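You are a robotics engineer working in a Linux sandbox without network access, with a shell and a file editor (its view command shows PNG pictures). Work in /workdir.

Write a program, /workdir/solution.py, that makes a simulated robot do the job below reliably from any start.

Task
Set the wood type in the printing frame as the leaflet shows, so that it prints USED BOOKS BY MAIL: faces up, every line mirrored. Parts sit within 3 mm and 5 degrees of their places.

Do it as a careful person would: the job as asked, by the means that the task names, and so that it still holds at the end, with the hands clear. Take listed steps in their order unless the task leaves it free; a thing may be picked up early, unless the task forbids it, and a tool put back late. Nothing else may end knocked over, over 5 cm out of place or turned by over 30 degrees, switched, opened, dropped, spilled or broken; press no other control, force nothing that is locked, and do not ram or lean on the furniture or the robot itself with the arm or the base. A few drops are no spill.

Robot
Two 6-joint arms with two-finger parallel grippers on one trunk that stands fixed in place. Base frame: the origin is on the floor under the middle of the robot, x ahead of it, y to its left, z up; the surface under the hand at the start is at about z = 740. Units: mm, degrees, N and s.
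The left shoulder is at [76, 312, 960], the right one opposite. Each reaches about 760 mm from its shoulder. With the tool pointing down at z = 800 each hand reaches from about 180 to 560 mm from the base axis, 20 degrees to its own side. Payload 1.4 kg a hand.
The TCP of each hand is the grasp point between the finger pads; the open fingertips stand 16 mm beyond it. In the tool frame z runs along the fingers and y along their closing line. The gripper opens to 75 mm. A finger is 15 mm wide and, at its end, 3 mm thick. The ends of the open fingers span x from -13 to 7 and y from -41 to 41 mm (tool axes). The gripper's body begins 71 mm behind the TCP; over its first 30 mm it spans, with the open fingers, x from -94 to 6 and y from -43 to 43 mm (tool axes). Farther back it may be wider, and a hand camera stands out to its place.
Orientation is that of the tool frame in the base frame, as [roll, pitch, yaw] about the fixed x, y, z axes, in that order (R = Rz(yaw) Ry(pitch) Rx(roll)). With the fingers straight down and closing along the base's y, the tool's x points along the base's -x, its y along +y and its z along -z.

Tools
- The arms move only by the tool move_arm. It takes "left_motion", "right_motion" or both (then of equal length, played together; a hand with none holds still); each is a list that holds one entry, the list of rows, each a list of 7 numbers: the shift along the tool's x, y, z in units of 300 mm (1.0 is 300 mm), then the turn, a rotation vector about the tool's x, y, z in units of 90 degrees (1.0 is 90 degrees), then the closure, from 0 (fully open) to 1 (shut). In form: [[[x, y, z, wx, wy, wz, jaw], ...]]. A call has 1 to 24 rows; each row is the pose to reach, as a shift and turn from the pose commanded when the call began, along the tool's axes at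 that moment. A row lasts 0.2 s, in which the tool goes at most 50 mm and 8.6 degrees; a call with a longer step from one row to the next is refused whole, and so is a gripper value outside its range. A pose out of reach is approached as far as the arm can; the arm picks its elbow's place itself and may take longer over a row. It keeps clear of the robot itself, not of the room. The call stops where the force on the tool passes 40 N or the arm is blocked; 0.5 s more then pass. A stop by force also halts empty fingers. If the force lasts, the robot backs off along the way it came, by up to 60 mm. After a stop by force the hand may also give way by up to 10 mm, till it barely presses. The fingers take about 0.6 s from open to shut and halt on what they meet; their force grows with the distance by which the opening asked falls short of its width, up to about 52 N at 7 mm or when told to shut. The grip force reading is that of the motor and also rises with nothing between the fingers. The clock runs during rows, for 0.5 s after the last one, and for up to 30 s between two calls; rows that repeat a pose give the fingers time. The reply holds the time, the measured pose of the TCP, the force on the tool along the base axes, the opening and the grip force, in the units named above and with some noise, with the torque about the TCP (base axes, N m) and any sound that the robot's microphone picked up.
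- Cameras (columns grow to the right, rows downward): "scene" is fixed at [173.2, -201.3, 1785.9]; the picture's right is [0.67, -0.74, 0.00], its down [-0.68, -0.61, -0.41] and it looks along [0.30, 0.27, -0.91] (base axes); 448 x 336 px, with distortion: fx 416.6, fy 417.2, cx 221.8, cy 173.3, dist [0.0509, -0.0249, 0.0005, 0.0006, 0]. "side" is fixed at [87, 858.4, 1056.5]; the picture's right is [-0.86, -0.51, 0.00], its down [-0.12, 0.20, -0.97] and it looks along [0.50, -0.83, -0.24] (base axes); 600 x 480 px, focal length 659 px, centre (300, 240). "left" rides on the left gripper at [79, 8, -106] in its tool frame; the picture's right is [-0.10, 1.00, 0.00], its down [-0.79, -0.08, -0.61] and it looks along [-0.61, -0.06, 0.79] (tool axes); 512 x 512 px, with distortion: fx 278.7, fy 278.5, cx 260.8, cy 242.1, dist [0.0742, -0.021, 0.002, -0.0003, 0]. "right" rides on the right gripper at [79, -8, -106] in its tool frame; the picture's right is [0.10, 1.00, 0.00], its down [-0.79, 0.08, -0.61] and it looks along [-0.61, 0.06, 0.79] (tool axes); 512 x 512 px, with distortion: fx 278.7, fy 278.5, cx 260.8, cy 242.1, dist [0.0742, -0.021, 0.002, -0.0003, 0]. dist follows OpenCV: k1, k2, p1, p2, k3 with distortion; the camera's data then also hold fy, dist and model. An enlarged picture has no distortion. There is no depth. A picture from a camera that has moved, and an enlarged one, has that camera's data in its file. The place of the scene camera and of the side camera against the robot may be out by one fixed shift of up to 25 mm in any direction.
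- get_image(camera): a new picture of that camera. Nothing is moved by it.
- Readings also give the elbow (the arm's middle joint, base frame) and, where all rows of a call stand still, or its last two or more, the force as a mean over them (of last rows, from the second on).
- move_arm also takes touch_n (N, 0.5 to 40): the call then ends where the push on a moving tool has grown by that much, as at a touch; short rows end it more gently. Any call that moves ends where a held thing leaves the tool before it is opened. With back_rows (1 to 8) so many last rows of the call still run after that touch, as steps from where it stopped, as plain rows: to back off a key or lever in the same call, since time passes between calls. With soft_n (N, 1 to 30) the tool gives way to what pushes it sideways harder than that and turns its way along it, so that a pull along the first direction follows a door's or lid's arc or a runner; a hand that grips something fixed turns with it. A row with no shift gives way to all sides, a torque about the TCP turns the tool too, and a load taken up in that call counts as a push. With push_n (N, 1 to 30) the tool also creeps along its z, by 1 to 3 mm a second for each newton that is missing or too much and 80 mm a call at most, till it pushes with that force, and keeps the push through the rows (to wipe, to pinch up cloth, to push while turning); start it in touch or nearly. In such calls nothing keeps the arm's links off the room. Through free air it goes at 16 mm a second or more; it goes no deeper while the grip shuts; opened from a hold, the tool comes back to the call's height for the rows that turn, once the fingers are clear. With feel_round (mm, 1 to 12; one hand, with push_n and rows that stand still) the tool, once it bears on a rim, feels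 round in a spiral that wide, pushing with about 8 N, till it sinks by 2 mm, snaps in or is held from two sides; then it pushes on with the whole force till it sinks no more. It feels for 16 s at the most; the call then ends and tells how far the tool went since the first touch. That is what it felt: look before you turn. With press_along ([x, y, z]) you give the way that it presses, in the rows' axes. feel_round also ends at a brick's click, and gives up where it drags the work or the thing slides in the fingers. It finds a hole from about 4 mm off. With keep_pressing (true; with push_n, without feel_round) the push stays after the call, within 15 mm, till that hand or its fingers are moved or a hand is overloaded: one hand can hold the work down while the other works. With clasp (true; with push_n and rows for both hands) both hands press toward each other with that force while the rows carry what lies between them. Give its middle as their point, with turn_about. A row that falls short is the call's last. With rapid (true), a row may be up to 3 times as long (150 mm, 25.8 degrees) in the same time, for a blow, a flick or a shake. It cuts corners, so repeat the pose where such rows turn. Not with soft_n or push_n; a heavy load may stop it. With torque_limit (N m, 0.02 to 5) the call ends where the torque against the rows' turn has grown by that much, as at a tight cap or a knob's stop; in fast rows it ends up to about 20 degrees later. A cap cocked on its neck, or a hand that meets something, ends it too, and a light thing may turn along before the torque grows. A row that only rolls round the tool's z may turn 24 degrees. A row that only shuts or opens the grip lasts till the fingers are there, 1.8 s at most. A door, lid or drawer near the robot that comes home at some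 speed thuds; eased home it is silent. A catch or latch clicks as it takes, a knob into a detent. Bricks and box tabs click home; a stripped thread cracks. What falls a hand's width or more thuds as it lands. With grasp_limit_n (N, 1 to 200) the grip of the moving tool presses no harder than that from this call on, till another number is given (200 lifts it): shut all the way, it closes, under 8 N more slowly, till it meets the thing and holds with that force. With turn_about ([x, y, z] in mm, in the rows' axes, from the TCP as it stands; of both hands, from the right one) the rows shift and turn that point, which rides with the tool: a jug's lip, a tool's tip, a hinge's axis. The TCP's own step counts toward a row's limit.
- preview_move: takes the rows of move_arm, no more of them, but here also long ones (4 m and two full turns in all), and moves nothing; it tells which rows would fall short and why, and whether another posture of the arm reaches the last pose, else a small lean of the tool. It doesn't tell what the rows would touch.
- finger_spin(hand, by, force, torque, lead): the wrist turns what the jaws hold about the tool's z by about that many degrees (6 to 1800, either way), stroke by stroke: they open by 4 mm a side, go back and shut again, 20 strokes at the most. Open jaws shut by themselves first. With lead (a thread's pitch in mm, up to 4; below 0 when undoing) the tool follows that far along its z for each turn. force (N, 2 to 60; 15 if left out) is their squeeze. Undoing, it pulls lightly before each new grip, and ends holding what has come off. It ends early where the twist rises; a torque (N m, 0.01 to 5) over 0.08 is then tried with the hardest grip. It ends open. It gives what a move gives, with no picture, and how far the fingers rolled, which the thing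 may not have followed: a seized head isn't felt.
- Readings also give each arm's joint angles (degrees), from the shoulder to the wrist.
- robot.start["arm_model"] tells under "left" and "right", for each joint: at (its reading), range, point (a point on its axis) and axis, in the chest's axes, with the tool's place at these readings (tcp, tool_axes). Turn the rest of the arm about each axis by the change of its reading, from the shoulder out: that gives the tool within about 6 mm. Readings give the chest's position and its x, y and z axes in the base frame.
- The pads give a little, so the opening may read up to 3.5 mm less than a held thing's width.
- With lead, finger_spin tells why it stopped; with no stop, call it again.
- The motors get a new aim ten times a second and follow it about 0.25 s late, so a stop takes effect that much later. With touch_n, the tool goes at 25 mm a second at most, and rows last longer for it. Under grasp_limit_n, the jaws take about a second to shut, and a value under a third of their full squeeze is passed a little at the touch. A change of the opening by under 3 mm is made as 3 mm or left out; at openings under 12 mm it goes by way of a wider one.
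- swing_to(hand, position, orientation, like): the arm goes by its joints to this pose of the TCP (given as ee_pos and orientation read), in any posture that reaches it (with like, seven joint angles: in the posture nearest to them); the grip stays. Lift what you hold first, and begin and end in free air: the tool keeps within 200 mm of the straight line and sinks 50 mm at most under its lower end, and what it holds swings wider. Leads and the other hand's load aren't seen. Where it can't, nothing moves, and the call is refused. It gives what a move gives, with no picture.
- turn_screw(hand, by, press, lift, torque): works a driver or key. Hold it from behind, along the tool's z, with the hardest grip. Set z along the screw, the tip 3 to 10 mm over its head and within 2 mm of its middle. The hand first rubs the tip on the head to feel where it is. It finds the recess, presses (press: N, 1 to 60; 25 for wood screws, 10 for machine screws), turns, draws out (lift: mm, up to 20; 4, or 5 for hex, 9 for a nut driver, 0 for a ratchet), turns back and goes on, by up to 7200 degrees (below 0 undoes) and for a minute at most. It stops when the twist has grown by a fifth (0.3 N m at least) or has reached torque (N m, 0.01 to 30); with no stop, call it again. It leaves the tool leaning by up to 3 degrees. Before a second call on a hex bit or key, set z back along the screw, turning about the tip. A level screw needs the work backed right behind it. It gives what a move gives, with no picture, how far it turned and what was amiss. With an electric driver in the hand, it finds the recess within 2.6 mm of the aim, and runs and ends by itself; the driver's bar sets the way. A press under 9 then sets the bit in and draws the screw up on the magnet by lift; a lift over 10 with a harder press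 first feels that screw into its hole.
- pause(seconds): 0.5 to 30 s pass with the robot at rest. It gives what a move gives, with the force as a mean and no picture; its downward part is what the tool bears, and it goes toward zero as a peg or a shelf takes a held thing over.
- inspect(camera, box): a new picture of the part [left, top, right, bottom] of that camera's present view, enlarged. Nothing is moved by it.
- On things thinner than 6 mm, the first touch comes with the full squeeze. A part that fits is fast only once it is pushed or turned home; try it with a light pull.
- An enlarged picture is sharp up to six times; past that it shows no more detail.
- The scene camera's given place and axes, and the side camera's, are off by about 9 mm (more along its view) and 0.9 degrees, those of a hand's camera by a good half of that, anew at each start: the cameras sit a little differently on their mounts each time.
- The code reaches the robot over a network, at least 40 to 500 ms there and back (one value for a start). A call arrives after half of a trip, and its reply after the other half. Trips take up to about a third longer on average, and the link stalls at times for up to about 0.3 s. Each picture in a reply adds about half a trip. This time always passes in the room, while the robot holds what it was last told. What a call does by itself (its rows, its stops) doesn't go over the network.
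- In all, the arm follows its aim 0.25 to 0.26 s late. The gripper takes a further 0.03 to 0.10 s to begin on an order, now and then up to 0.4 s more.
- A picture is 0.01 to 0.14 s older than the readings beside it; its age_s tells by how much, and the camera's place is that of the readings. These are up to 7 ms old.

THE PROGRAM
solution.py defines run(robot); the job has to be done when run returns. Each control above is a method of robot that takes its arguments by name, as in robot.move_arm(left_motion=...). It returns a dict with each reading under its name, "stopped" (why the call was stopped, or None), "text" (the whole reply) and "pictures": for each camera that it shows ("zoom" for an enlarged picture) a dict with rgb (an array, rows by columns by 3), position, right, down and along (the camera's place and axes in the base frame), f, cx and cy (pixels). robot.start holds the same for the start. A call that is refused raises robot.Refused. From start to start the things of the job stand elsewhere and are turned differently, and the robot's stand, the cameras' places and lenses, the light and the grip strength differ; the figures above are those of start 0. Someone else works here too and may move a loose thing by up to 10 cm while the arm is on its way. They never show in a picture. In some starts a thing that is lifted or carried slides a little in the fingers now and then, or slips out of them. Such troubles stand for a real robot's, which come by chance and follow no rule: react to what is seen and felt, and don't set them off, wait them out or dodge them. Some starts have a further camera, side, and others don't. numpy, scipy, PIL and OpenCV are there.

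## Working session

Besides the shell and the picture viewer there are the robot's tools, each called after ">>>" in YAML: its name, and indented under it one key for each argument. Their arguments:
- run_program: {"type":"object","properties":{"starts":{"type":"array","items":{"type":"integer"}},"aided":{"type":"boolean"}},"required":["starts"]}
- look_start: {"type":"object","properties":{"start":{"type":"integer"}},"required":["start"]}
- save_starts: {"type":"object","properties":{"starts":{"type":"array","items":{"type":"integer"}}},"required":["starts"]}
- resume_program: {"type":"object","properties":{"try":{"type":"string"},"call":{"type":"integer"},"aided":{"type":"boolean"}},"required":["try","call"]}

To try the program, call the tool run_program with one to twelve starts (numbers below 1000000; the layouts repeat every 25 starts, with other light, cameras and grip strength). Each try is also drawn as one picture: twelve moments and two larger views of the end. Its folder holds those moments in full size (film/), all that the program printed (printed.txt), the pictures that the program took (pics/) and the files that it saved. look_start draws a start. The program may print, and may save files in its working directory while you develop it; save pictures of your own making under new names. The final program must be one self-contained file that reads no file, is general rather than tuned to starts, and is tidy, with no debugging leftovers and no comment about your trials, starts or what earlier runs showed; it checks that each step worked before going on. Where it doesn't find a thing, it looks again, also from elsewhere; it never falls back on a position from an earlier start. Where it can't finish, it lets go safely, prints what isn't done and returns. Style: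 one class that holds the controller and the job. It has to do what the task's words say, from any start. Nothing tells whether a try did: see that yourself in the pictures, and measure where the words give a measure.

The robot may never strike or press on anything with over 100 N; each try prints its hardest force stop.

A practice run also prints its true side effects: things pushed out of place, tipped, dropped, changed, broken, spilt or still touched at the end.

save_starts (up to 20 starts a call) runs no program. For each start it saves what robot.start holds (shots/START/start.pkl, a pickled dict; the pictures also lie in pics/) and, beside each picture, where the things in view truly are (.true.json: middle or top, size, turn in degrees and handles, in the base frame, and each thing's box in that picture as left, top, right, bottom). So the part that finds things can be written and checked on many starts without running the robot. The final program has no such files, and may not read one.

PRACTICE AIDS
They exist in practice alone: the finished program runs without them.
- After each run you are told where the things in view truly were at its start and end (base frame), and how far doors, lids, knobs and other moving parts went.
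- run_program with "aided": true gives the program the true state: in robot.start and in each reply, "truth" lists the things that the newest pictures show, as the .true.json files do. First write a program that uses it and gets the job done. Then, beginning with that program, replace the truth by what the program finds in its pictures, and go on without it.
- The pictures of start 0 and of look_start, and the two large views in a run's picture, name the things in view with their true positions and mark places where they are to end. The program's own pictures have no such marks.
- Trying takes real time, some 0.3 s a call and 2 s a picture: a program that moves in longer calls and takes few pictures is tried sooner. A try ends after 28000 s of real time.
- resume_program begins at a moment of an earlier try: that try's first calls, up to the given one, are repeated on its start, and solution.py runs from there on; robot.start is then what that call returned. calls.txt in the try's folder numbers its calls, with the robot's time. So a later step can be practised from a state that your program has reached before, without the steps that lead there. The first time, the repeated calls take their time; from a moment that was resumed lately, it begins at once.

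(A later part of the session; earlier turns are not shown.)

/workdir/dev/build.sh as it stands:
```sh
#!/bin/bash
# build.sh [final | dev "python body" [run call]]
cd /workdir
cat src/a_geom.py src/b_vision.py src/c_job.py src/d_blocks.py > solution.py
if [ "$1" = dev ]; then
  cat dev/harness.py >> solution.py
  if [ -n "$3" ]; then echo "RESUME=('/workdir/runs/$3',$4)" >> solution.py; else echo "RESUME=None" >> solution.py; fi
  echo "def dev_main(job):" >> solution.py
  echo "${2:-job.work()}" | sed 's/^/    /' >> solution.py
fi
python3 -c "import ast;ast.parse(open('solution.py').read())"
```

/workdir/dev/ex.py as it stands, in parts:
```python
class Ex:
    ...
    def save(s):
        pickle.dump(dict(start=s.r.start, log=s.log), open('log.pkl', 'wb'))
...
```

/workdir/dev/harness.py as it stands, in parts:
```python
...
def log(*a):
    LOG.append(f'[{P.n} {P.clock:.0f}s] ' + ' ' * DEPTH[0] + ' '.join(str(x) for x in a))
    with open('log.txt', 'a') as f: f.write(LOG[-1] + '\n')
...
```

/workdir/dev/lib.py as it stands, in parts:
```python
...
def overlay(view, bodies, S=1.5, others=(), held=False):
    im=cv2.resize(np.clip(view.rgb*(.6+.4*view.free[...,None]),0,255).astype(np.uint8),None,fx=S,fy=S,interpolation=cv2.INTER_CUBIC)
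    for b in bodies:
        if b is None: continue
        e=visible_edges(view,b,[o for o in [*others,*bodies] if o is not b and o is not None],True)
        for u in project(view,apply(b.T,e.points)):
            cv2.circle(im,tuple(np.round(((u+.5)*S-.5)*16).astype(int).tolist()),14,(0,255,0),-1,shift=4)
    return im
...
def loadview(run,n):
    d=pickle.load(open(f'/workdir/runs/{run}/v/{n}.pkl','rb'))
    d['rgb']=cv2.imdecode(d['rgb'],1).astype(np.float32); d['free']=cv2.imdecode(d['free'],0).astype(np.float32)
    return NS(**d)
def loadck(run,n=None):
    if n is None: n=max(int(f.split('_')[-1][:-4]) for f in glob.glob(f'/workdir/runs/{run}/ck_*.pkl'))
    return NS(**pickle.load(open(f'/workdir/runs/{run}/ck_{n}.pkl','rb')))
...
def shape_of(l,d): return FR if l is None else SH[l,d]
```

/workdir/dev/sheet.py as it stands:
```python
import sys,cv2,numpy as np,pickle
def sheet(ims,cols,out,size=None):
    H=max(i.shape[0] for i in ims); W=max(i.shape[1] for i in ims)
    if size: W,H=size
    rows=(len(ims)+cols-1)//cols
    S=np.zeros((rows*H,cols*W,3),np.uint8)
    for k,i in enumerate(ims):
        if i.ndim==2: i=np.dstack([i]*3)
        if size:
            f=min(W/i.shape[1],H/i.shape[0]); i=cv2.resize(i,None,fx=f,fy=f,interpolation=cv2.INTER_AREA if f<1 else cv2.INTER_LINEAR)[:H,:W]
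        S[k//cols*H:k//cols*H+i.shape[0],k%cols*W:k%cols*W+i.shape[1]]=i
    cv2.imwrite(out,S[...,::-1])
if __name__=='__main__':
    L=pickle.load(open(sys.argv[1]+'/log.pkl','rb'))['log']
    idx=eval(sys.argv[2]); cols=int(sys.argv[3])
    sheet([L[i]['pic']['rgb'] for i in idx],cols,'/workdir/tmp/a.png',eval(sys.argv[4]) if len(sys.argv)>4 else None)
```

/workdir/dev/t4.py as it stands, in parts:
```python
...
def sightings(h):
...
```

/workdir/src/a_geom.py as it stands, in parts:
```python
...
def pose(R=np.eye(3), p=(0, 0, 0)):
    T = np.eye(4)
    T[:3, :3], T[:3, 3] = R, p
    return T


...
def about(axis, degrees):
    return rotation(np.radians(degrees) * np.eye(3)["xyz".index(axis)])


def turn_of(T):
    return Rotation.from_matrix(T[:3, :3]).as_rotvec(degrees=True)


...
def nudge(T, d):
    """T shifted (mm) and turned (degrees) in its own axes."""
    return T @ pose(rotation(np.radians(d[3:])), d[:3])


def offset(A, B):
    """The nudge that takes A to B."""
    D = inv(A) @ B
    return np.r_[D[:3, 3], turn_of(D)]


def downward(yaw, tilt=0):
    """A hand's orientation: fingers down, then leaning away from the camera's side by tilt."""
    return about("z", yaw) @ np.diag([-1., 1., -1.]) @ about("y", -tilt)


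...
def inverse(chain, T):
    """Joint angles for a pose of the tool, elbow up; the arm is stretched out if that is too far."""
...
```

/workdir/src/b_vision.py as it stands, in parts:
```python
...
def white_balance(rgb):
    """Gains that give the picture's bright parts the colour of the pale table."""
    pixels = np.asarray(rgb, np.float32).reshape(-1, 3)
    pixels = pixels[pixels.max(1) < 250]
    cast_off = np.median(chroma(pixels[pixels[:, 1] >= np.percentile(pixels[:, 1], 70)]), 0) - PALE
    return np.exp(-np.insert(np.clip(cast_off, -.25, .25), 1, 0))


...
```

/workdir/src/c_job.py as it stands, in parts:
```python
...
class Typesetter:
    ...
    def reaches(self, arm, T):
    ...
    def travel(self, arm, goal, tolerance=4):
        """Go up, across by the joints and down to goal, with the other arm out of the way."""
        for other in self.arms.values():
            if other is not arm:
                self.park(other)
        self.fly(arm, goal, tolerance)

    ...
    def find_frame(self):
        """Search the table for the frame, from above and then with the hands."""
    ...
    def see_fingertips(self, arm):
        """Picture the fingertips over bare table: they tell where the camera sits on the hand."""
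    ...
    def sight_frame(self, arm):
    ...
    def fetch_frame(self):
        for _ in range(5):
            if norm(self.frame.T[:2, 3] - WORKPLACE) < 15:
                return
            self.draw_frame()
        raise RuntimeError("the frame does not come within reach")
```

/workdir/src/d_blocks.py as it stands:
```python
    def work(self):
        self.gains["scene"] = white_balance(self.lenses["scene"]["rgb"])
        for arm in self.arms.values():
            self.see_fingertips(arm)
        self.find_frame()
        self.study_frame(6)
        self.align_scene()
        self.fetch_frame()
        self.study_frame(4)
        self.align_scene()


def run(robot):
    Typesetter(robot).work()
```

```bash
cd /workdir && cat > dev/t5.py <<'EOF'
exec(open('/workdir/dev/lib.py').read())
J=loadck('010_start1')
ims=[]
for n,h,k in ((4,'left',0),(6,'left',1),(10,'right',0),(12,'right',1)):
    v=loadview('010_start1',n); im=np.clip(v.rgb,0,255).astype(np.uint8)
    im=cv2.resize(im,None,fx=1.5,fy=1.5,interpolation=cv2.INTER_CUBIC)
    t=J.arms[h].tips[k]
    for u in t.pixels: cv2.circle(im,tuple(np.round((u+.5)*1.5-.5).astype(int).tolist()),3,(255,0,0),1)
    print(h,t.points[:,1],t.pixels.ravel(),t.f,t.c)
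    ims.append(im)
from PIL import Image
H=min(i.shape[0] for i in ims);W=min(i.shape[1] for i in ims)
ims=[i[:H,:W] for i in ims]
Image.fromarray(np.vstack([np.hstack(ims[:2]),np.hstack(ims[2:])])).save('tmp/tips.png')
EOF
python3 dev/t5.py; cat shots/1/pics/000_right.json shots/1/pics/000_left.json
```

```text
left [-13.6  13.6] [182.9  230.5  313.67 219.5 ] 692.9 [259.7 328.8]
left [-31.55  31.55] [ 97.84 236.5  401.3  213.5 ] 692.9 [259.7 328.8]
right [-13.8  13.8] [170.75 244.5  319.37 258.5 ] 689.6 [256.  334.4]
right [-31.75  31.75] [ 71.26 235.5  414.58 266.5 ] 689.6 [256.  334.4]
{"position": [209.9, -430.8, 1067.2], "right": [-0.0944, 0.9955, -0.0087], "down": [0.7866, 0.0799, 0.6122], "along": [0.6101, 0.0509, -0.7907], "f": 278.7, "cx": 260.8, "cy": 242.1, "fy": 278.5, "dist": [0.0742, -0.021, 0.002, -0.0003, 0], "model": "radial", "age_s": 0.02}{"position": [149.9, 509.0, 1067.1], "right": [0.0943, 0.9955, 0.007], "down": [0.7881, -0.0789, 0.6106], "along": [0.6083, -0.0521, -0.792], "f": 278.7, "cx": 260.8, "cy": 242.1, "fy": 278.5, "dist": [0.0742, -0.021, 0.002, -0.0003, 0], "model": "radial", "age_s": 0.05}
```

View /workdir/tmp/tips.png

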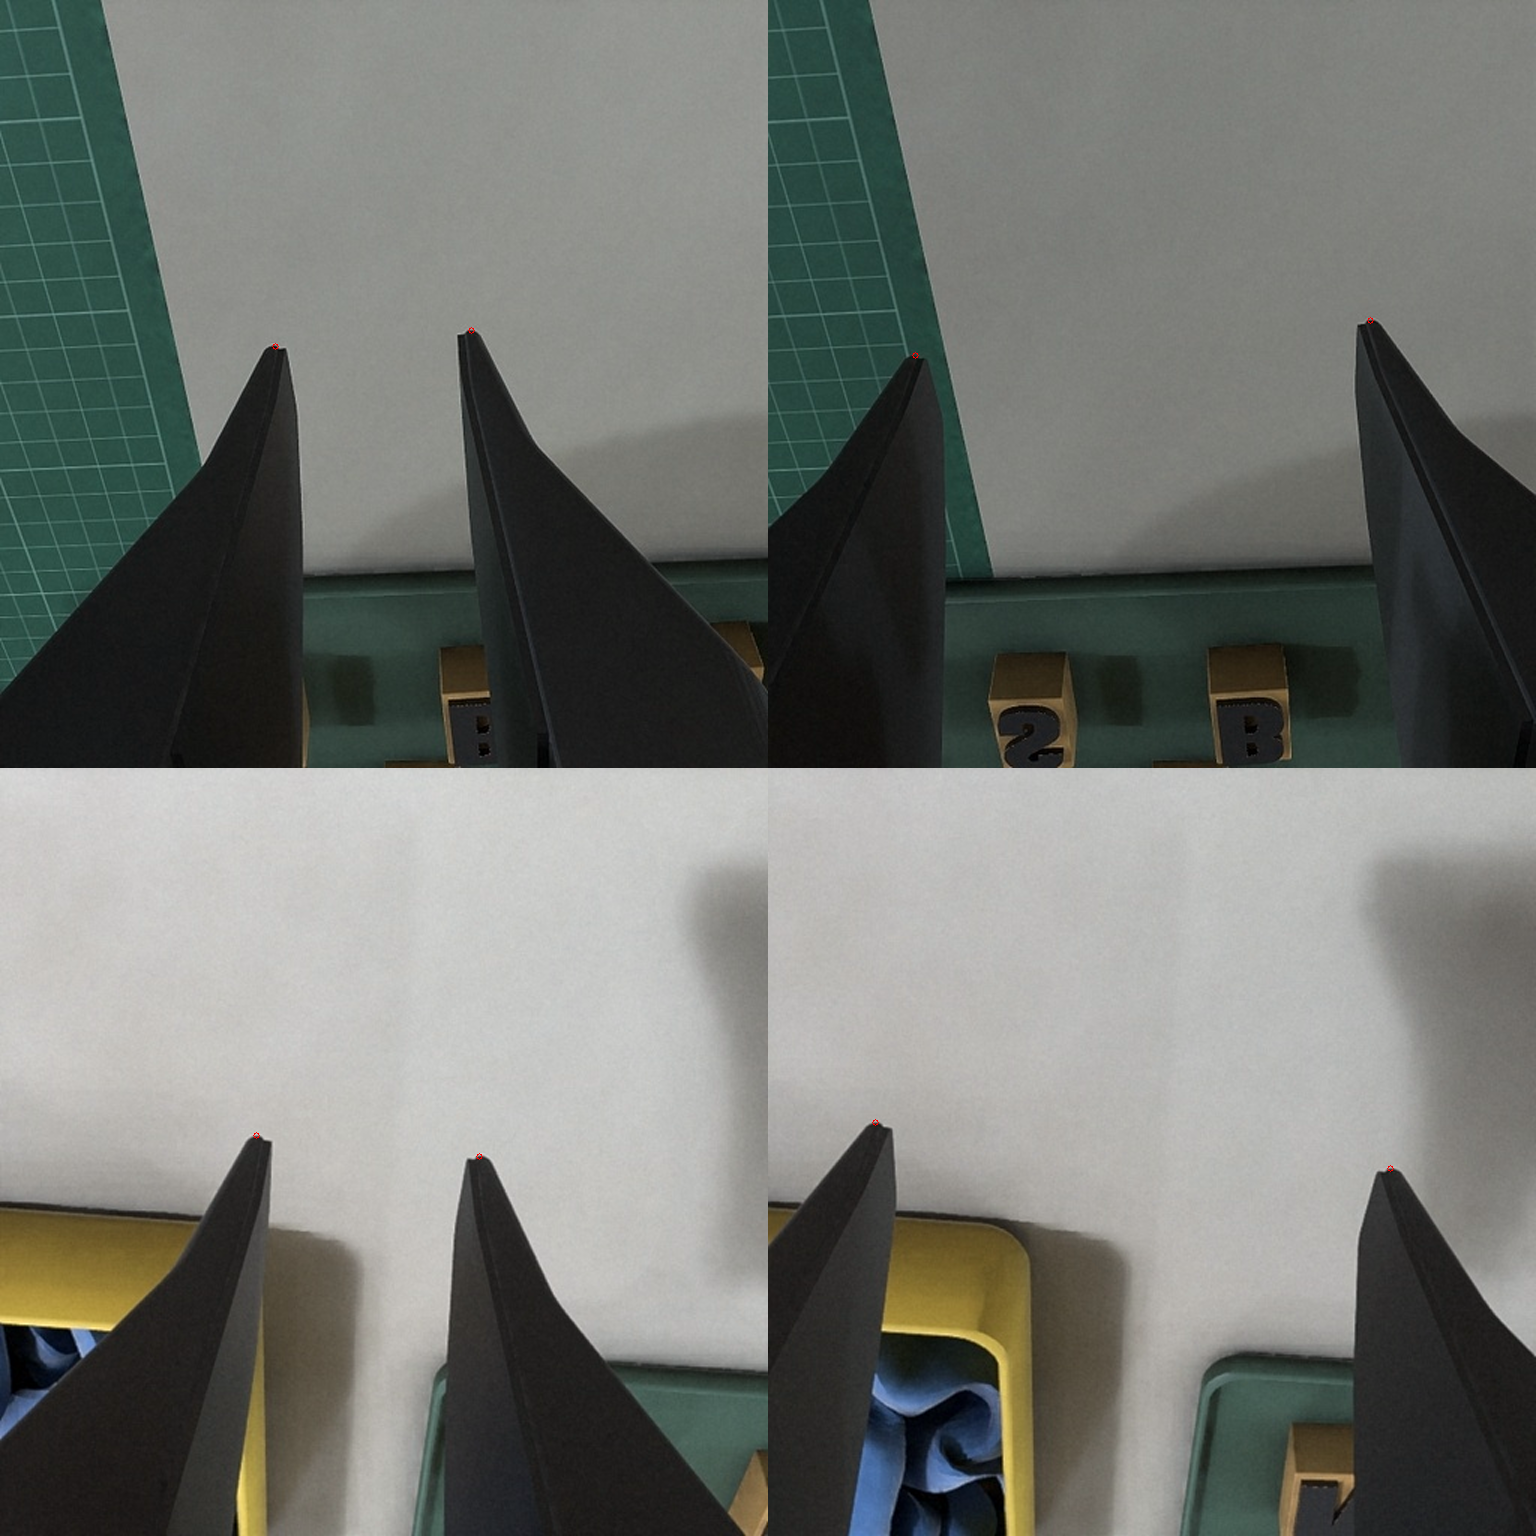

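```bash
cd /workdir && cat dev/sheet.py && cat > dev/show.py <<'EOF'
exec(open('/workdir/dev/lib.py').read())
from PIL import Image
run=sys.argv[1]; ims=[]
for n in sys.argv[2:]:
    k=1
    if ':' in n: n,k=n.split(':'); k=int(k)
    v=loadview(run,n)
    bodies=[NS(shape=shape_of(l,d),T=T1) for l,d,T0,T1,s in (v.fits[-k:] if k else [])]
    print(n,[(l,round(s,2)) for l,d,T0,T1,s in v.fits])
    im=overlay(v,bodies,640/max(v.rgb.shape[:2])); c=np.zeros((640,640,3),np.uint8); c[:im.shape[0],:im.shape[1]]=im[:640,:640]
    cv2.putText(c,str(n),(5,25),0,.9,(255,0,255),2); ims.append(c)
while len(ims)%3 and len(ims)>3: ims.append(ims[0]*0)
Image.fromarray(np.vstack([np.hstack(ims[i:i+3]) for i in range(0,len(ims),3)])).save('/workdir/tmp/show.png')
EOF
python3 dev/show.py 010_start1 34 36 38 41 43 45
```

```text
import sys,cv2,numpy as np,pickle
def sheet(ims,cols,out,size=None):
    H=max(i.shape[0] for i in ims); W=max(i.shape[1] for i in ims)
    if size: W,H=size
    rows=(len(ims)+cols-1)//cols
    S=np.zeros((rows*H,cols*W,3),np.uint8)
    for k,i in enumerate(ims):
        if i.ndim==2: i=np.dstack([i]*3)
        if size:
            f=min(W/i.shape[1],H/i.shape[0]); i=cv2.resize(i,None,fx=f,fy=f,interpolation=cv2.INTER_AREA if f<1 else cv2.INTER_LINEAR)[:H,:W]
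        S[k//cols*H:k//cols*H+i.shape[0],k%cols*W:k%cols*W+i.shape[1]]=i
    cv2.imwrite(out,S[...,::-1])
if __name__=='__main__':
    L=pickle.load(open(sys.argv[1]+'/log.pkl','rb'))['log']
    idx=eval(sys.argv[2]); cols=int(sys.argv[3])
    sheet([L[i]['pic']['rgb'] for i in idx],cols,'/workdir/tmp/a.png',eval(sys.argv[4]) if len(sys.argv)>4 else None)
34 [(None, np.float64(0.88)), (None, np.float64(0.88))]
36 [(None, np.float64(0.88)), (None, np.float64(0.88))]
38 [(None, np.float64(0.95)), (None, np.float64(0.95))]
41 [(None, np.float64(0.93)), (None, np.float64(0.93))]
43 [(None, np.float64(0.98)), (None, np.float64(0.98))]
45 [(None, np.float64(0.92)), (None, np.float64(0.92))]
```

View /workdir/tmp/show.png

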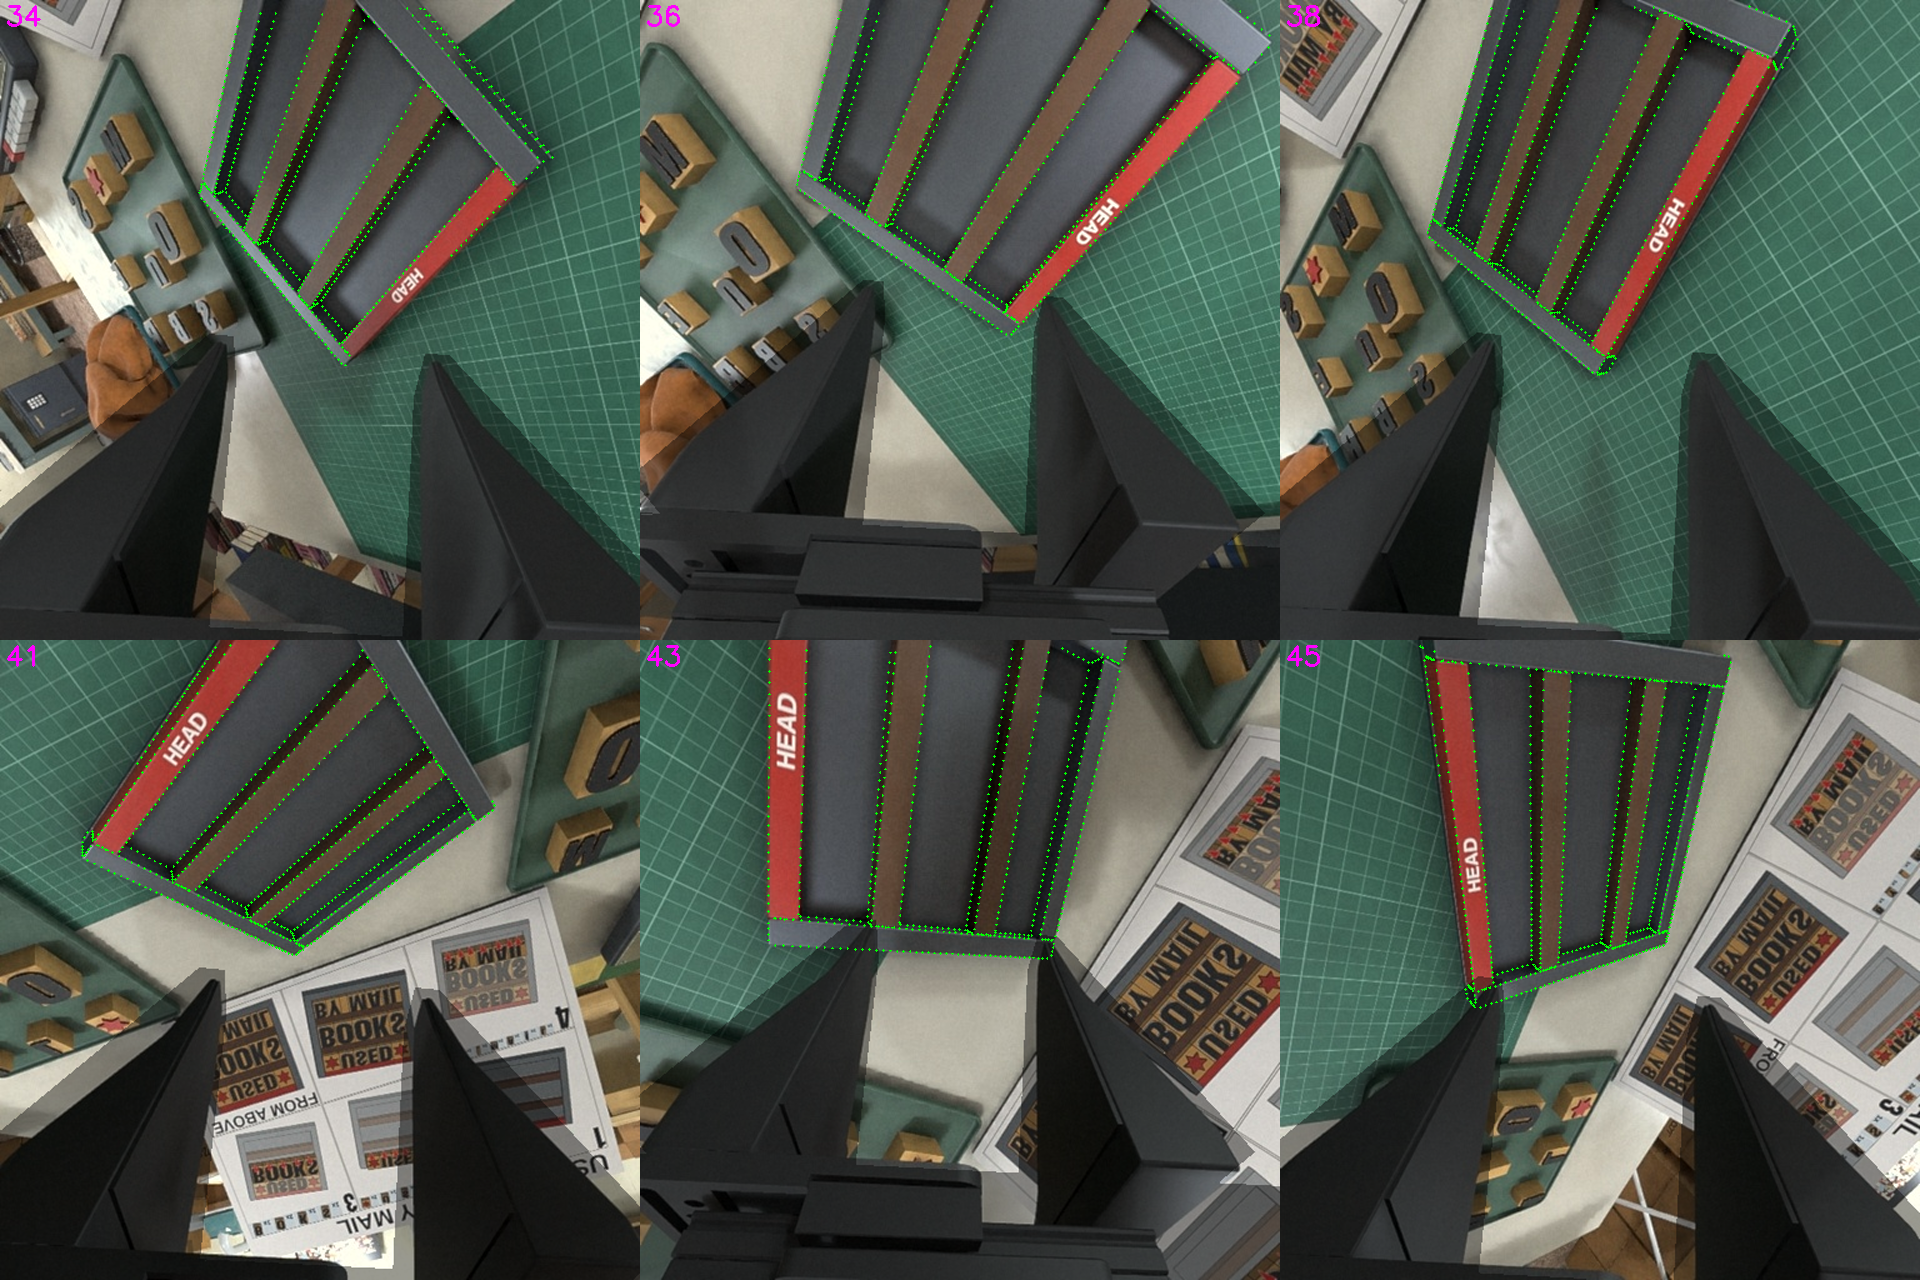

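```bash
cd /workdir && cat > dev/t6.py <<'EOF'
exec(open('/workdir/dev/lib.py').read())
import re
np.set_printoptions(precision=1,suppress=True,linewidth=200)
run=sys.argv[1]; F=pose(about('z',float(sys.argv[4])),[float(sys.argv[2]),float(sys.argv[3]),740])
J=loadck(run)
for h in ('left','right'):
  arm=J.arms[h]; print(h,arm.mount); k=0
  for line in open(f'/workdir/runs/{run}/log.txt'):
    m=re.match(r'\[(\d+) .*look '+h+r' .* 175 f',line)
    if not m: continue
    v=loadview(run,m[1])
    if not v.fits or v.fits[-1][4]<.55: continue
    M=inv(v.T)@v.fits[-1][3]
    tcp=F@inv(M)@inv(nudge(arm.eye,arm.mount)); rd=v.read@inv(arm.eye)
    q=inverse(arm.chain,rd); k+=1
    if k>int(sys.argv[5]): break
    print(m[1],np.degrees(q).round(0),'pos',rd[:3,3].round(0),'world',tcp[:3,3]-rd[:3,3],turn_of(tcp@inv(rd)),'tool',offset(rd,tcp))
EOF
python3 dev/t6.py 010_start1 520 99 114 6; python3 - <<'EOF'
import json
d=json.load(open('/workdir/shots/1/pics/000_scene.true.json'))
for t in (d if isinstance(d,list) else d.get('things',d)): 
    if 'frame' in str(t) or 'mat' in str(t): print(t)
EOF
```

```text
left [ 1.   6.2 -2.   0.1  0.3 -0.5]
18 [  14.   -1.  133.   17.   69. -109.] pos [422. 187. 903.] world [-0.4  2.9  0.1] [-0.7  0.4  1.1] tool [ 1.9 -1.6 -1.6 -0.3  0.  -1.4]
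20 [ 33.  53.  51.  76.  90. -92.] pos [492.  76. 880.] world [-1.6  0.5 -0.6] [ 0.1 -0.5  1.3] tool [-0.4 -1.6  0.6 -0.4  0.4 -1.3]
22 [ 47.  33. 102.  29. 114. -77.] pos [432.  62. 848.] world [-1.3  3.5  0.2] [-1.1 -0.2  1. ] tool [ 2.5 -2.8 -0.4 -0.3 -0.4 -1.5]
26 [-0. 25. 96. 44. 66. 76.] pos [478. 194. 922.] world [0.7 0.3 1.7] [-0.1  0.3  1.3] tool [ 0.1 -1.2 -1.5  0.2 -0.3 -1.2]
28 [ 25.  59.  38.  84. 105. 101.] pos [515.  86. 883.] world [ 1.4 -1.3 -0.2] [ 0.2 -0.9  1.3] tool [ 0.9 -1.6  0.   0.4 -0.5 -1.5]
30 [ 26.  14. 128.   5. 107. 102.] pos [442. 120. 857.] world [0.2 3.3 1.3] [-1.  -1.   0.9] tool [-3.5 -0.3 -0.8  1.   0.1 -1.4]
right [ 1.9 -1.2 13.5 -0.2  0.2 -0.3]
34 [  34.   21.  107.   20.   70. -106.] pos [454. -18. 902.] world [-6.8  3.5 10. ] [ 1.6 -2.  -2.8] tool [-8.8 -4.8 -7.6  2.7  2.1  1.5]
36 [ 49.  70.  22.  77.  91. -93.] pos [469.  91. 873.] world [-5.1 11.9 13.5] [ 3.6 -4.  -2.7] tool [-11.   -8.7 -12.4   5.2   1.4   2.6]
38 [ 62.  33.  95.  25. 117. -80.] pos [384.  73. 898.] world [-17.7  -3.3  -4.5] [ 1.6 -1.  -2.4] tool [-9.8 13.8 -7.5  1.   1.1  2.7]
41 [ 48.  46.  52.  59. 109.  66.] pos [432.  86. 930.] world [-5.9 12.4  7.9] [ 2.6 -2.5 -2.7] tool [ 6.2 11.3 -9.3 -1.9 -2.1  3.5]
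43 [23. 57. 58. 47. 68. 83.] pos [523.  13. 856.] world [-2.7  3.1  4. ] [ 0.2 -2.2 -2.8] tool [ 5.2  0.7 -2.4 -2.7 -1.9  1.5]
45 [ 48.  23. 103.  22. 109. 106.] pos [405.  57. 908.] world [-6.8  8.9 12.8] [ 3.  -2.1 -2.4] tool [  9.3   6.2 -12.8  -2.8  -0.1   3.4]
{'name': 'printing frame', 'centre': [520.0, 99.0, 749.0], 'size': [194.0, 182.0, 19.0], 'yaw': 114.0, 'tilt': 0, 'foot_top_z': [740.0, 759.0], 'box': [167, 137, 242, 206]}
```

```bash
cd /workdir && cat > tmp/body.py <<'EOF'
self=job
self.gains["scene"] = white_balance(self.lenses["scene"]["rgb"])
for arm in self.arms.values():
    self.see_fingertips(arm)
self.find_frame()
rng=np.random.default_rng(0)
def collect(arm,n):
    target=self.frame.T[:3,3]; heading = np.degrees(np.arctan2(*(target - arm.chain.points[0])[1::-1]))
    Ts=[]
    while len(Ts)<n:
        R = about("z", heading) @ about("y", -rng.uniform(-20,38)) @ about("x", rng.uniform(-28,28)) @ downward(rng.uniform(-108,108))
        T = pose(R, target + np.r_[rng.uniform(-30,30,2),0] - R @ (rng.uniform(215,380) * np.array([-.2, 0, .98]) + arm.eye[:3, 3]))
        if T[2, 3] > self.table + 85 and self.reaches(arm, T): Ts.append(T)
    Ts.sort(key=lambda T: inverse(arm.chain,T)[5]//.7)
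    for T in Ts:
        q0=arm.q; self.travel(arm,T,25)
        if self.sight_frame(arm): self.sightings[-1].q0=q0; self.sightings[-1].cmd=arm.command; self.sightings[-1].tcp=arm.read
F0=self.frame.T=pose(about('z',114),[520,99,740])
self.frame_places.append(F0)
collect(self.arms['right'],30); collect(self.arms['left'],20)
self.fetch_frame()
self.frame_places.append(self.frame.T)
collect(self.arms['right'],60); collect(self.arms['left'],40)
EOF
dev/build.sh dev "$(cat tmp/body.py)"
```

```text
(no output)
```

>>> run_program:
  starts: [1]

```text
start 1: the program ran to its end; ended at 257 s after 163 calls; force stops 1, the hardest at 42 N; side effects: none; picture: runs/011_start1/film.png
truly, at the start (base frame, mm): printing frame middle [520.0, 99.0, 749.0], turned 114.0 degrees; star block middle [635.0, 370.0, 756.0], turned -89.0 degrees; letter u block middle [536.0, 348.0, 756.0], turned 88.0 degrees; letter s block middle [475.0, 298.0, 756.0], turned -90.0 degrees; letter e block middle [555.0, 442.0, 756.0], turned -88.0 degrees; letter d block middle [475.0, -210.0, 756.0], turned -88.0 degrees; star block middle [635.0, -138.0, 756.0], turned -89.0 degrees; large letter b block middle [475.0, 442.0, 756.0], turned -87.0 degrees; large letter o block middle [555.0, -138.0, 756.0], turned -94.0 degrees; large letter o block middle [555.0, 298.0, 756.0], turned -95.0 degrees; large letter k block middle [475.0, -282.0, 756.0], turned -86.0 degrees; large letter s block middle [635.0, 442.0, 756.0], turned -89.0 degrees; letter b block middle [475.0, 370.0, 756.0], turned -87.0 degrees; letter y block middle [475.0, -138.0, 756.0], turned -92.0 degrees; blank block middle [555.0, -210.0, 754.0], turned -89.0 degrees; letter m block middle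 [635.0, 298.0, 756.0], turned -93.0 degrees
truly, at the end (base frame, mm): printing frame middle [348.0, 101.0, 749.0], turned 112.0 degrees; star block middle [635.0, 370.0, 756.0], turned -89.0 degrees; letter u block middle [536.0, 348.0, 756.0], turned 88.0 degrees; letter s block middle [475.0, 298.0, 756.0], turned -90.0 degrees; letter e block middle [555.0, 442.0, 756.0], turned -88.0 degrees; letter d block middle [475.0, -210.0, 756.0], turned -88.0 degrees; star block middle [635.0, -138.0, 756.0], turned -89.0 degrees; large letter b block middle [475.0, 442.0, 756.0], turned -87.0 degrees; large letter o block middle [555.0, -138.0, 756.0], turned -94.0 degrees; large letter o block middle [555.0, 298.0, 756.0], turned -95.0 degrees; large letter k block middle [475.0, -282.0, 756.0], turned -86.0 degrees; large letter s block middle [635.0, 442.0, 756.0], turned -89.0 degrees; letter b block middle [475.0, 370.0, 756.0], turned -87.0 degrees; letter y block middle [475.0, -138.0, 756.0], turned -92.0 degrees; blank block middle [555.0, -210.0, 754.0], turned -89.0 degrees; letter m block middle [635.0, 298.0, 756.0], turned -93.0 degrees
^^^^
  File "solution.py", line 1016, in dev_main
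    self.fetch_frame()
    ~~~~~~~~~~~~~~~~^^
  File "solution.py", line 949, in g
    out = f(self, *a, **k)
  File "solution.py", line 890, in fetch_frame
    self.draw_frame()
    ~~~~~~~~~~~~~~~^^
  File "solution.py", line 949, in g
    out = f(self, *a, **k)
  File "solution.py", line 869, in draw_frame
    self.drive(arm, [shift(*(step - left * max(0, 1 - 10 / norm(left)))) @ T], 8)
    ~~~~~~~~~~^^^^^^^^^^^^^^^^^^^^^^^^^^^^^^^^^^^^^^^^^^^^^^^^^^^^^^^^^^^^^^^^^^^
  File "solution.py", line 949, in g
    out = f(self, *a, **k)
  File "solution.py", line 597, in drive
    raise RuntimeError(f"the {arm.name} arm stopped: {reply['stopped']}")
RuntimeError: the left arm stopped: stopped in row 2 (left hand): the force on the tool passed its limit at 42 N (the readings are from after the stop); the commanded pose is now the measured one

real 146 s; calls 163 ; mishaps 3
```

```bash
cd /workdir && sed -n '/CK fetch_frame/,$p' runs/011_start1/log.txt | cut -c1-230 | head -70
```

```text
[118 188s] CK fetch_frame
[118 188s] fetch_frame
[118 188s]  draw_frame
[118 188s]   wall_grip [[-102.    0.    0.],[-192.  -99.    0.]]
[118 188s]    -> [left,<[442.4  66.7 765. ] ty-66.0 t0.0>]
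[119 190s]   grip left (32,) 31.6 0.1
[121 196s]   drive left 24 <[442.4  66.7 805. ] ty-66.0 t0.0> miss [ 0.2 -1.  -1.3] [-0.2  0.  -0.3] lead [ 0.1  1.1 -1.   0.1  0.3 -0. ] F [-0.8, 1.7, 0.3] w 31.6
[122 196s]   look left [520.  99. 740.] 170 f 291
[122 196s]   spot_frame view [520.  99. 740.] 10 [114.00]
[122 196s]    -> {T=<[520.6  94.2 739.4] y112.2 t0.6> score=0.97}
[123 198s]   drive left 1 <[443.   61.9 785. ] ty-66.0 t0.0> miss [-0.8  1.1  0.9] [-0.1  0.3 -0.1] lead [ 0.9 -0.  -1.9  0.2 -0.   0.1] F [-1.4, 0.3, 0.2] w 31.6
[124 200s]   drive left 1 <[443.   61.9 765. ] ty-66.0 t0.0> miss [ 0.9 -0.4  0.5] [-0.2  0.1 -0.1] lead [ 0.9 -0.  -1.9  0.2 -0.   0.1] F [0.4, 0.3, 0.3] w 31.6
[125 201s]   grip left (0,) 14.0 57.9
[126 202s]   drive left 1 <[433.9  61.7 765. ] ty-66.0 t0.0> miss [ 8.2 -0.6 -0.4] [-0.4 -1.4 -1.4] lead [-7.3  0.6 -1.5  0.6  1.3  1.5] F [5.9, 1.2, 1.2] w 14.0
[127 204s]   drive left 1 <[432.1  61.2 765. ] ty-66.0 t0.0> miss [ 8.4 -0.6 -0.4] [-0.1 -1.6 -1.2] lead [-15.7   1.2  -1.1   0.6   2.9   2.7] F [6.8, 2.1, 1.8] w 14.0
[128 205s]   drive left 1 <[430.5  60.7 765. ] ty-66.0 t0.0> miss [ 9.2 -0.3 -0.7] [-0.3 -2.4 -1.2] lead [-24.9   1.5  -0.4   0.9   5.3   3.9] F [9.7, 2.0, 1.4] w 14.0
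[129 207s]   drive left 1 <[429.7  60.5 765. ] ty-66.0 t0.0> miss [ 9.4 -0.4 -0.5] [ 0.1 -2.4 -0.9] lead [-34.3   2.    0.1   0.8   7.7   4.8] F [12.3, 2.8, 0.5] w 14.4
[130 208s]   drive left 1 <[429.1  60.3 765. ] ty-66.0 t0.0> miss [ 9.1 -0.1 -0.9] [ 0.  -2.1 -0.8] lead [-43.4   2.    1.    0.7   9.7   5.6] F [13.2, 2.9, 1.2] w 14.4
[131 210s]   drive left 1 <[428.2  60.4 765. ] ty-66.0 t0.0> miss [ 8.3 -0.7 -0.9] [-0.1 -1.9 -0.5] lead [-51.7   2.7   1.9   0.8  11.6   6. ] F [15.1, 2.7, 2.2] w 14.0
[132 211s]   drive left 1 <[426.5  59.9 765. ] ty-66.0 t0.0> miss [ 3.8 -2.2 -0.9] [-0.5 -1.1  0. ] lead [-55.5   4.9   2.8   1.3  12.8   6. ] F [15.4, 2.2, 2.2] w 14.0
[133 213s]   drive left 1 <[420.3  58.2 765. ] ty-66.0 t0.0> miss [ 4.3 -1.7 -1. ] [-0.8 -0.9  0.2] lead [-59.8   6.6   3.8   2.   13.7   5.7] F [15.4, 4.4, 3.9] w 14.0
[134 214s]   drive left 1 <[414.6  57.1 765. ] ty-66.0 t0.0> miss [ 1.7 -1.8 -1.3] [-0.3 -0.7  0. ] lead [-61.4   8.4   5.1   2.3  14.4   5.7] F [15.3, 4.3, 2.9] w 14.0
[135 216s]   drive left 1 <[406.3  56.2 765. ] ty-66.0 t0.0> miss [ 2.1 -1.9 -1.2] [-0.6 -0.4  0.1] lead [-63.5  10.3   6.3   2.9  14.8   5.5] F [14.6, 3.2, -1.8] w 14.0
[136 217s]   drive left 1 <[398.5  55.4 765. ] ty-66.0 t0.0> miss [-2.3 -2.4 -0.9] [-0.5  0.3  0.1] lead [-61.2  12.7   7.2   3.3  14.5   5.4] F [15.9, 2.1, 4.6] w 14.0
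[137 219s]   drive left 1 <[386.3  54.6 765. ] ty-66.0 t0.0> miss [-0.2 -2.5 -1.1] [-0.5 -0.1  0.2] lead [-61.   15.2   8.3   3.8  14.7   5.1] F [16.6, 0.7, 3.8] w 14.0
[138 220s]   drive left 1 <[376.3  54.2 765. ] ty-66.0 t0.0> miss [-1.9 -2.  -0.4] [-0.7  0.6 -0.1] lead [-59.1  17.2   8.7   4.5  14.1   5.1] F [14.0, -3.5, 0.8] w 14.0
[139 222s]   drive left 1 <[364.8  55.  765. ] ty-66.0 t0.0> miss [-0.5 -2.  -0.9] [-0.5  0.4 -0.2] lead [-58.6  19.2   9.6   5.1  13.7   5.2] F [14.8, -0.2, 3.2] w 14.0
[140 223s]   drive left 1 <[355.   56.6 765. ] ty-66.0 t0.0> miss [-0.3 -2.7 -0.9] [-0.5  0.1 -0.4] lead [-58.3  21.8  10.5   5.6  13.6   5.5] F [15.7, -0.6, 2.5] w 14.0
[141 224s]   drive left 1 <[346.1  58.9 765. ] ty-66.0 t0.0> miss [-3.2 -3.  -0.2] [-0.4  0.7 -0.6] lead [-55.2  24.9  10.7   6.1  12.9   6.1] F [12.4, -2.5, -0.9] w 14.0
[142 226s]   drive left 1 <[341.   61.9 765. ] ty-66.0 t0.0> miss [-1.9 -3.7 -0.5] [-1.   0.7 -0.6] lead [-53.3  28.5  11.2   7.2  12.3   6.5] F [11.7, -5.2, -0.2] w 14.0
[143 227s]   drive left 1 <[332.3  50.9 765. ] ty-66.0 t0.0> miss [-3.5  5.9  0.1] [1.1 1.2 0. ] lead [-49.8  22.6  11.1   6.1  11.    6.6] F [11.4, -0.4, -2.3] w 14.0
[144 228s]   drive left 1 <[322.4  49.1 765. ] ty-66.0 t0.0> miss [-6.   5.3  1. ] [1.7 1.3 0.7] lead [-43.7  17.3  10.1   4.4   9.7   5.9] F [10.5, 0.4, -6.0] w 14.0
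[145 230s]   drive left 1 <[310.6  46.3 765. ] ty-66.0 t0.0> miss [-6.9  6.   1.2] [1.5 1.  0.8] lead [-36.9  11.2   8.9   2.9   8.6   5.2] F [10.4, 0.2, -5.8] w 14.0
[146 231s]   drive left 1 <[298.6  43.7 765. ] ty-66.0 t0.0> miss [-5.   4.7  1.7] [1.6 1.1 1.2] lead [-31.8   6.5   7.2   1.3   7.5   4.1] F [9.2, 1.5, -6.7] w 14.0
[147 233s]   drive left 1 <[289.1  39.4 765. ] ty-66.0 t0.0> miss [-4.5  5.3  1.9] [1.3 1.1 0.8] lead [-27.3   1.3   5.3  -0.    6.3   3.4] F [9.3, 4.1, -6.2] w 14.0
[148 234s]   drive left 1 <[280.8  35.4 765. ] ty-66.0 t0.0> miss [-4.4  4.9  2.1] [1.1 0.5 0.9] lead [-22.9  -3.6   3.2  -1.1   5.8   2.5] F [9.5, 3.8, -5.6] w 14.0
[149 236s]   drive left 1 <[273.3  30.8 765. ] ty-66.0 t0.0> miss [-2.5  5.5  1.9] [1.2 0.4 0.8] lead [-20.4  -9.1   1.3  -2.4   5.3   1.8] F [10.3, 4.6, -2.2] w 14.0
[150 237s]   drive left 1 <[268.2  26.6 765. ] ty-66.0 t0.0> miss [-1.   5.5  1.8] [1.3 0.  0.5] lead [-19.4 -14.5  -0.5  -3.7   5.3   1.4] F [10.8, 6.3, -0.5] w 14.0
[151 238s]   drive left 1 <[264.9  22.4 765. ] ty-66.0 t0.0> miss [-1.   5.7  1.4] [1.7 0.  0.4] lead [-18.4 -20.3  -1.9  -5.5   5.2   1.1] F [8.9, 9.0, 0.9] w 14.0
[152 240s]   drive left 1 <[262.   18.3 765. ] ty-66.0 t0.0> miss [-0.2  7.7  1.2] [ 1.7 -0.1  0.1] lead [-18.2 -28.   -3.1  -7.2   5.3   1. ] F [11.7, 10.4, 3.7] w 14.0
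[153 241s]   drive left 1 <[260.1  16.1 765. ] ty-66.0 t0.0> miss [-0.5  6.9  1.4] [ 1.7 -0.2  0.3] lead [-17.7 -34.8  -4.5  -8.9   5.5   0.8] F [12.4, 10.2, 6.6] w 14.0
[154 243s]   drive left 1 <[258.2  13.1 765. ] ty-66.0 t0.0> miss [0.2 8.1 1.1] [ 1.9 -0.1  0.1] lead [-17.9 -42.9  -5.6 -10.8   5.6   0.8] F [11.7, 13.8, 8.7] w 14.0
[155 244s]   drive left 1 <[257.1  11.3 765. ] ty-66.0 t0.0> miss [0.3 8.8 0.7] [ 2.1 -0.3  0.1] lead [-18.2 -51.8  -6.3 -12.9   5.8   0.8] F [13.9, 14.0, 11.3] w 14.0
[156 246s]   drive left 1 <[256.3  10.2 765. ] ty-66.0 t0.0> miss [0.7 9.3 0.6] [ 2.1 -0.3  0.1] lead [-18.9 -61.1  -6.9 -15.    6.1   0.8] F [13.4, 17.6, 14.8] w 14.0
[157 247s]   drive left 1 <[255.9   9.6 765. ] ty-66.0 t0.0> miss [ 0.2  8.7 -0.1] [ 2.3 -0.7  0.1] lead [-19.  -69.8  -6.8 -17.3   6.8   0.8] F [15.0, 20.1, 18.7] w 14.4
[158 248s]   drive left 1 <[255.2   8.3 765. ] ty-66.0 t0.0> miss [ 1.1  9.3 -0.2] [ 2.5 -0.5  0.1] lead [-20.2 -79.1  -6.6 -19.9   7.3   0.8] F [14.3, 23.1, 20.3] w 14.4
[159 250s]   drive left 1 <[255.3   7.6 765. ] ty-66.0 t0.0> miss [ 0.9  9.5 -0.6] [ 2.3 -0.6  0.2] lead [-21.  -88.6  -6.  -22.2   7.8   0.6] F [13.7, 22.0, 24.4] w 14.4
[160 251s]   drive left 1 <[255.2   7.1 765. ] ty-66.0 t0.0> miss [ 0.9  8.7 -2.2] [ 2.3 -0.6  0.2] lead [-21.9 -97.2  -3.8 -24.6   8.4   0.5] F [15.5, 24.9, 25.8] w 14.4
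[161 252s]       STOP stopped in row 2 (left hand): the force on the tool passed its limit at 42 N (the readings are from after the stop); the commanded pose is now the measured one
[161 252s]    !! drive RuntimeError('the left arm stopped: stopped in row 2 (left hand): the force on the tool passed its limit at 42 N (the readings are from after the stop); the commanded pose is now the measured one')
[162 255s]   drive left 1 <[259.7  26.2 765.2] ty-66.8 t5.3> miss [10.6 41.7 14.6] [11.2 -3.2 -0.3] lead [ 0.9 -0.  -1.9  0.2 -0.   0.1] F [-1.8, -5.4, -12.7] w 16.0
[163 256s]   grip left (32,) 31.6 0.0
[163 256s]   !! draw_frame RuntimeError('the left arm stopped: stopped in row 2 (left hand): the force on the tool passed its limit at 42 N (the readings are from after the stop); the commanded pose is now the measured one')
[163 256s]  !! fetch_frame RuntimeError('the left arm stopped: stopped in row 2 (left hand): the force on the tool passed its limit at 42 N (the readings are from after the stop); the commanded pose is now the measured one')
[163 256s] Traceback (most recent call last):
  File "solution.py", line 989, in run
    dev_main(job)
    ~~~~~~~~^^^^^
  File "solution.py", line 1016, in dev_main
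    self.fetch_frame()
    ~~~~~~~~~~~~~~~~^^
  File "solution.py", line 949, in g
    out = f(self, *a, **k)
  File "solution.py", line 890, in fetch_frame
    self.draw_frame()
    ~~~~~~~~~~~~~~~^^
  File "solution.py", line 949, in g
    out = f(self, *a, **k)
  File "solution.py", line 869, in draw_frame
    self.drive(arm, [shift(*(step - left * max(0, 1 - 10 / norm(left)))) @ T], 8)
```

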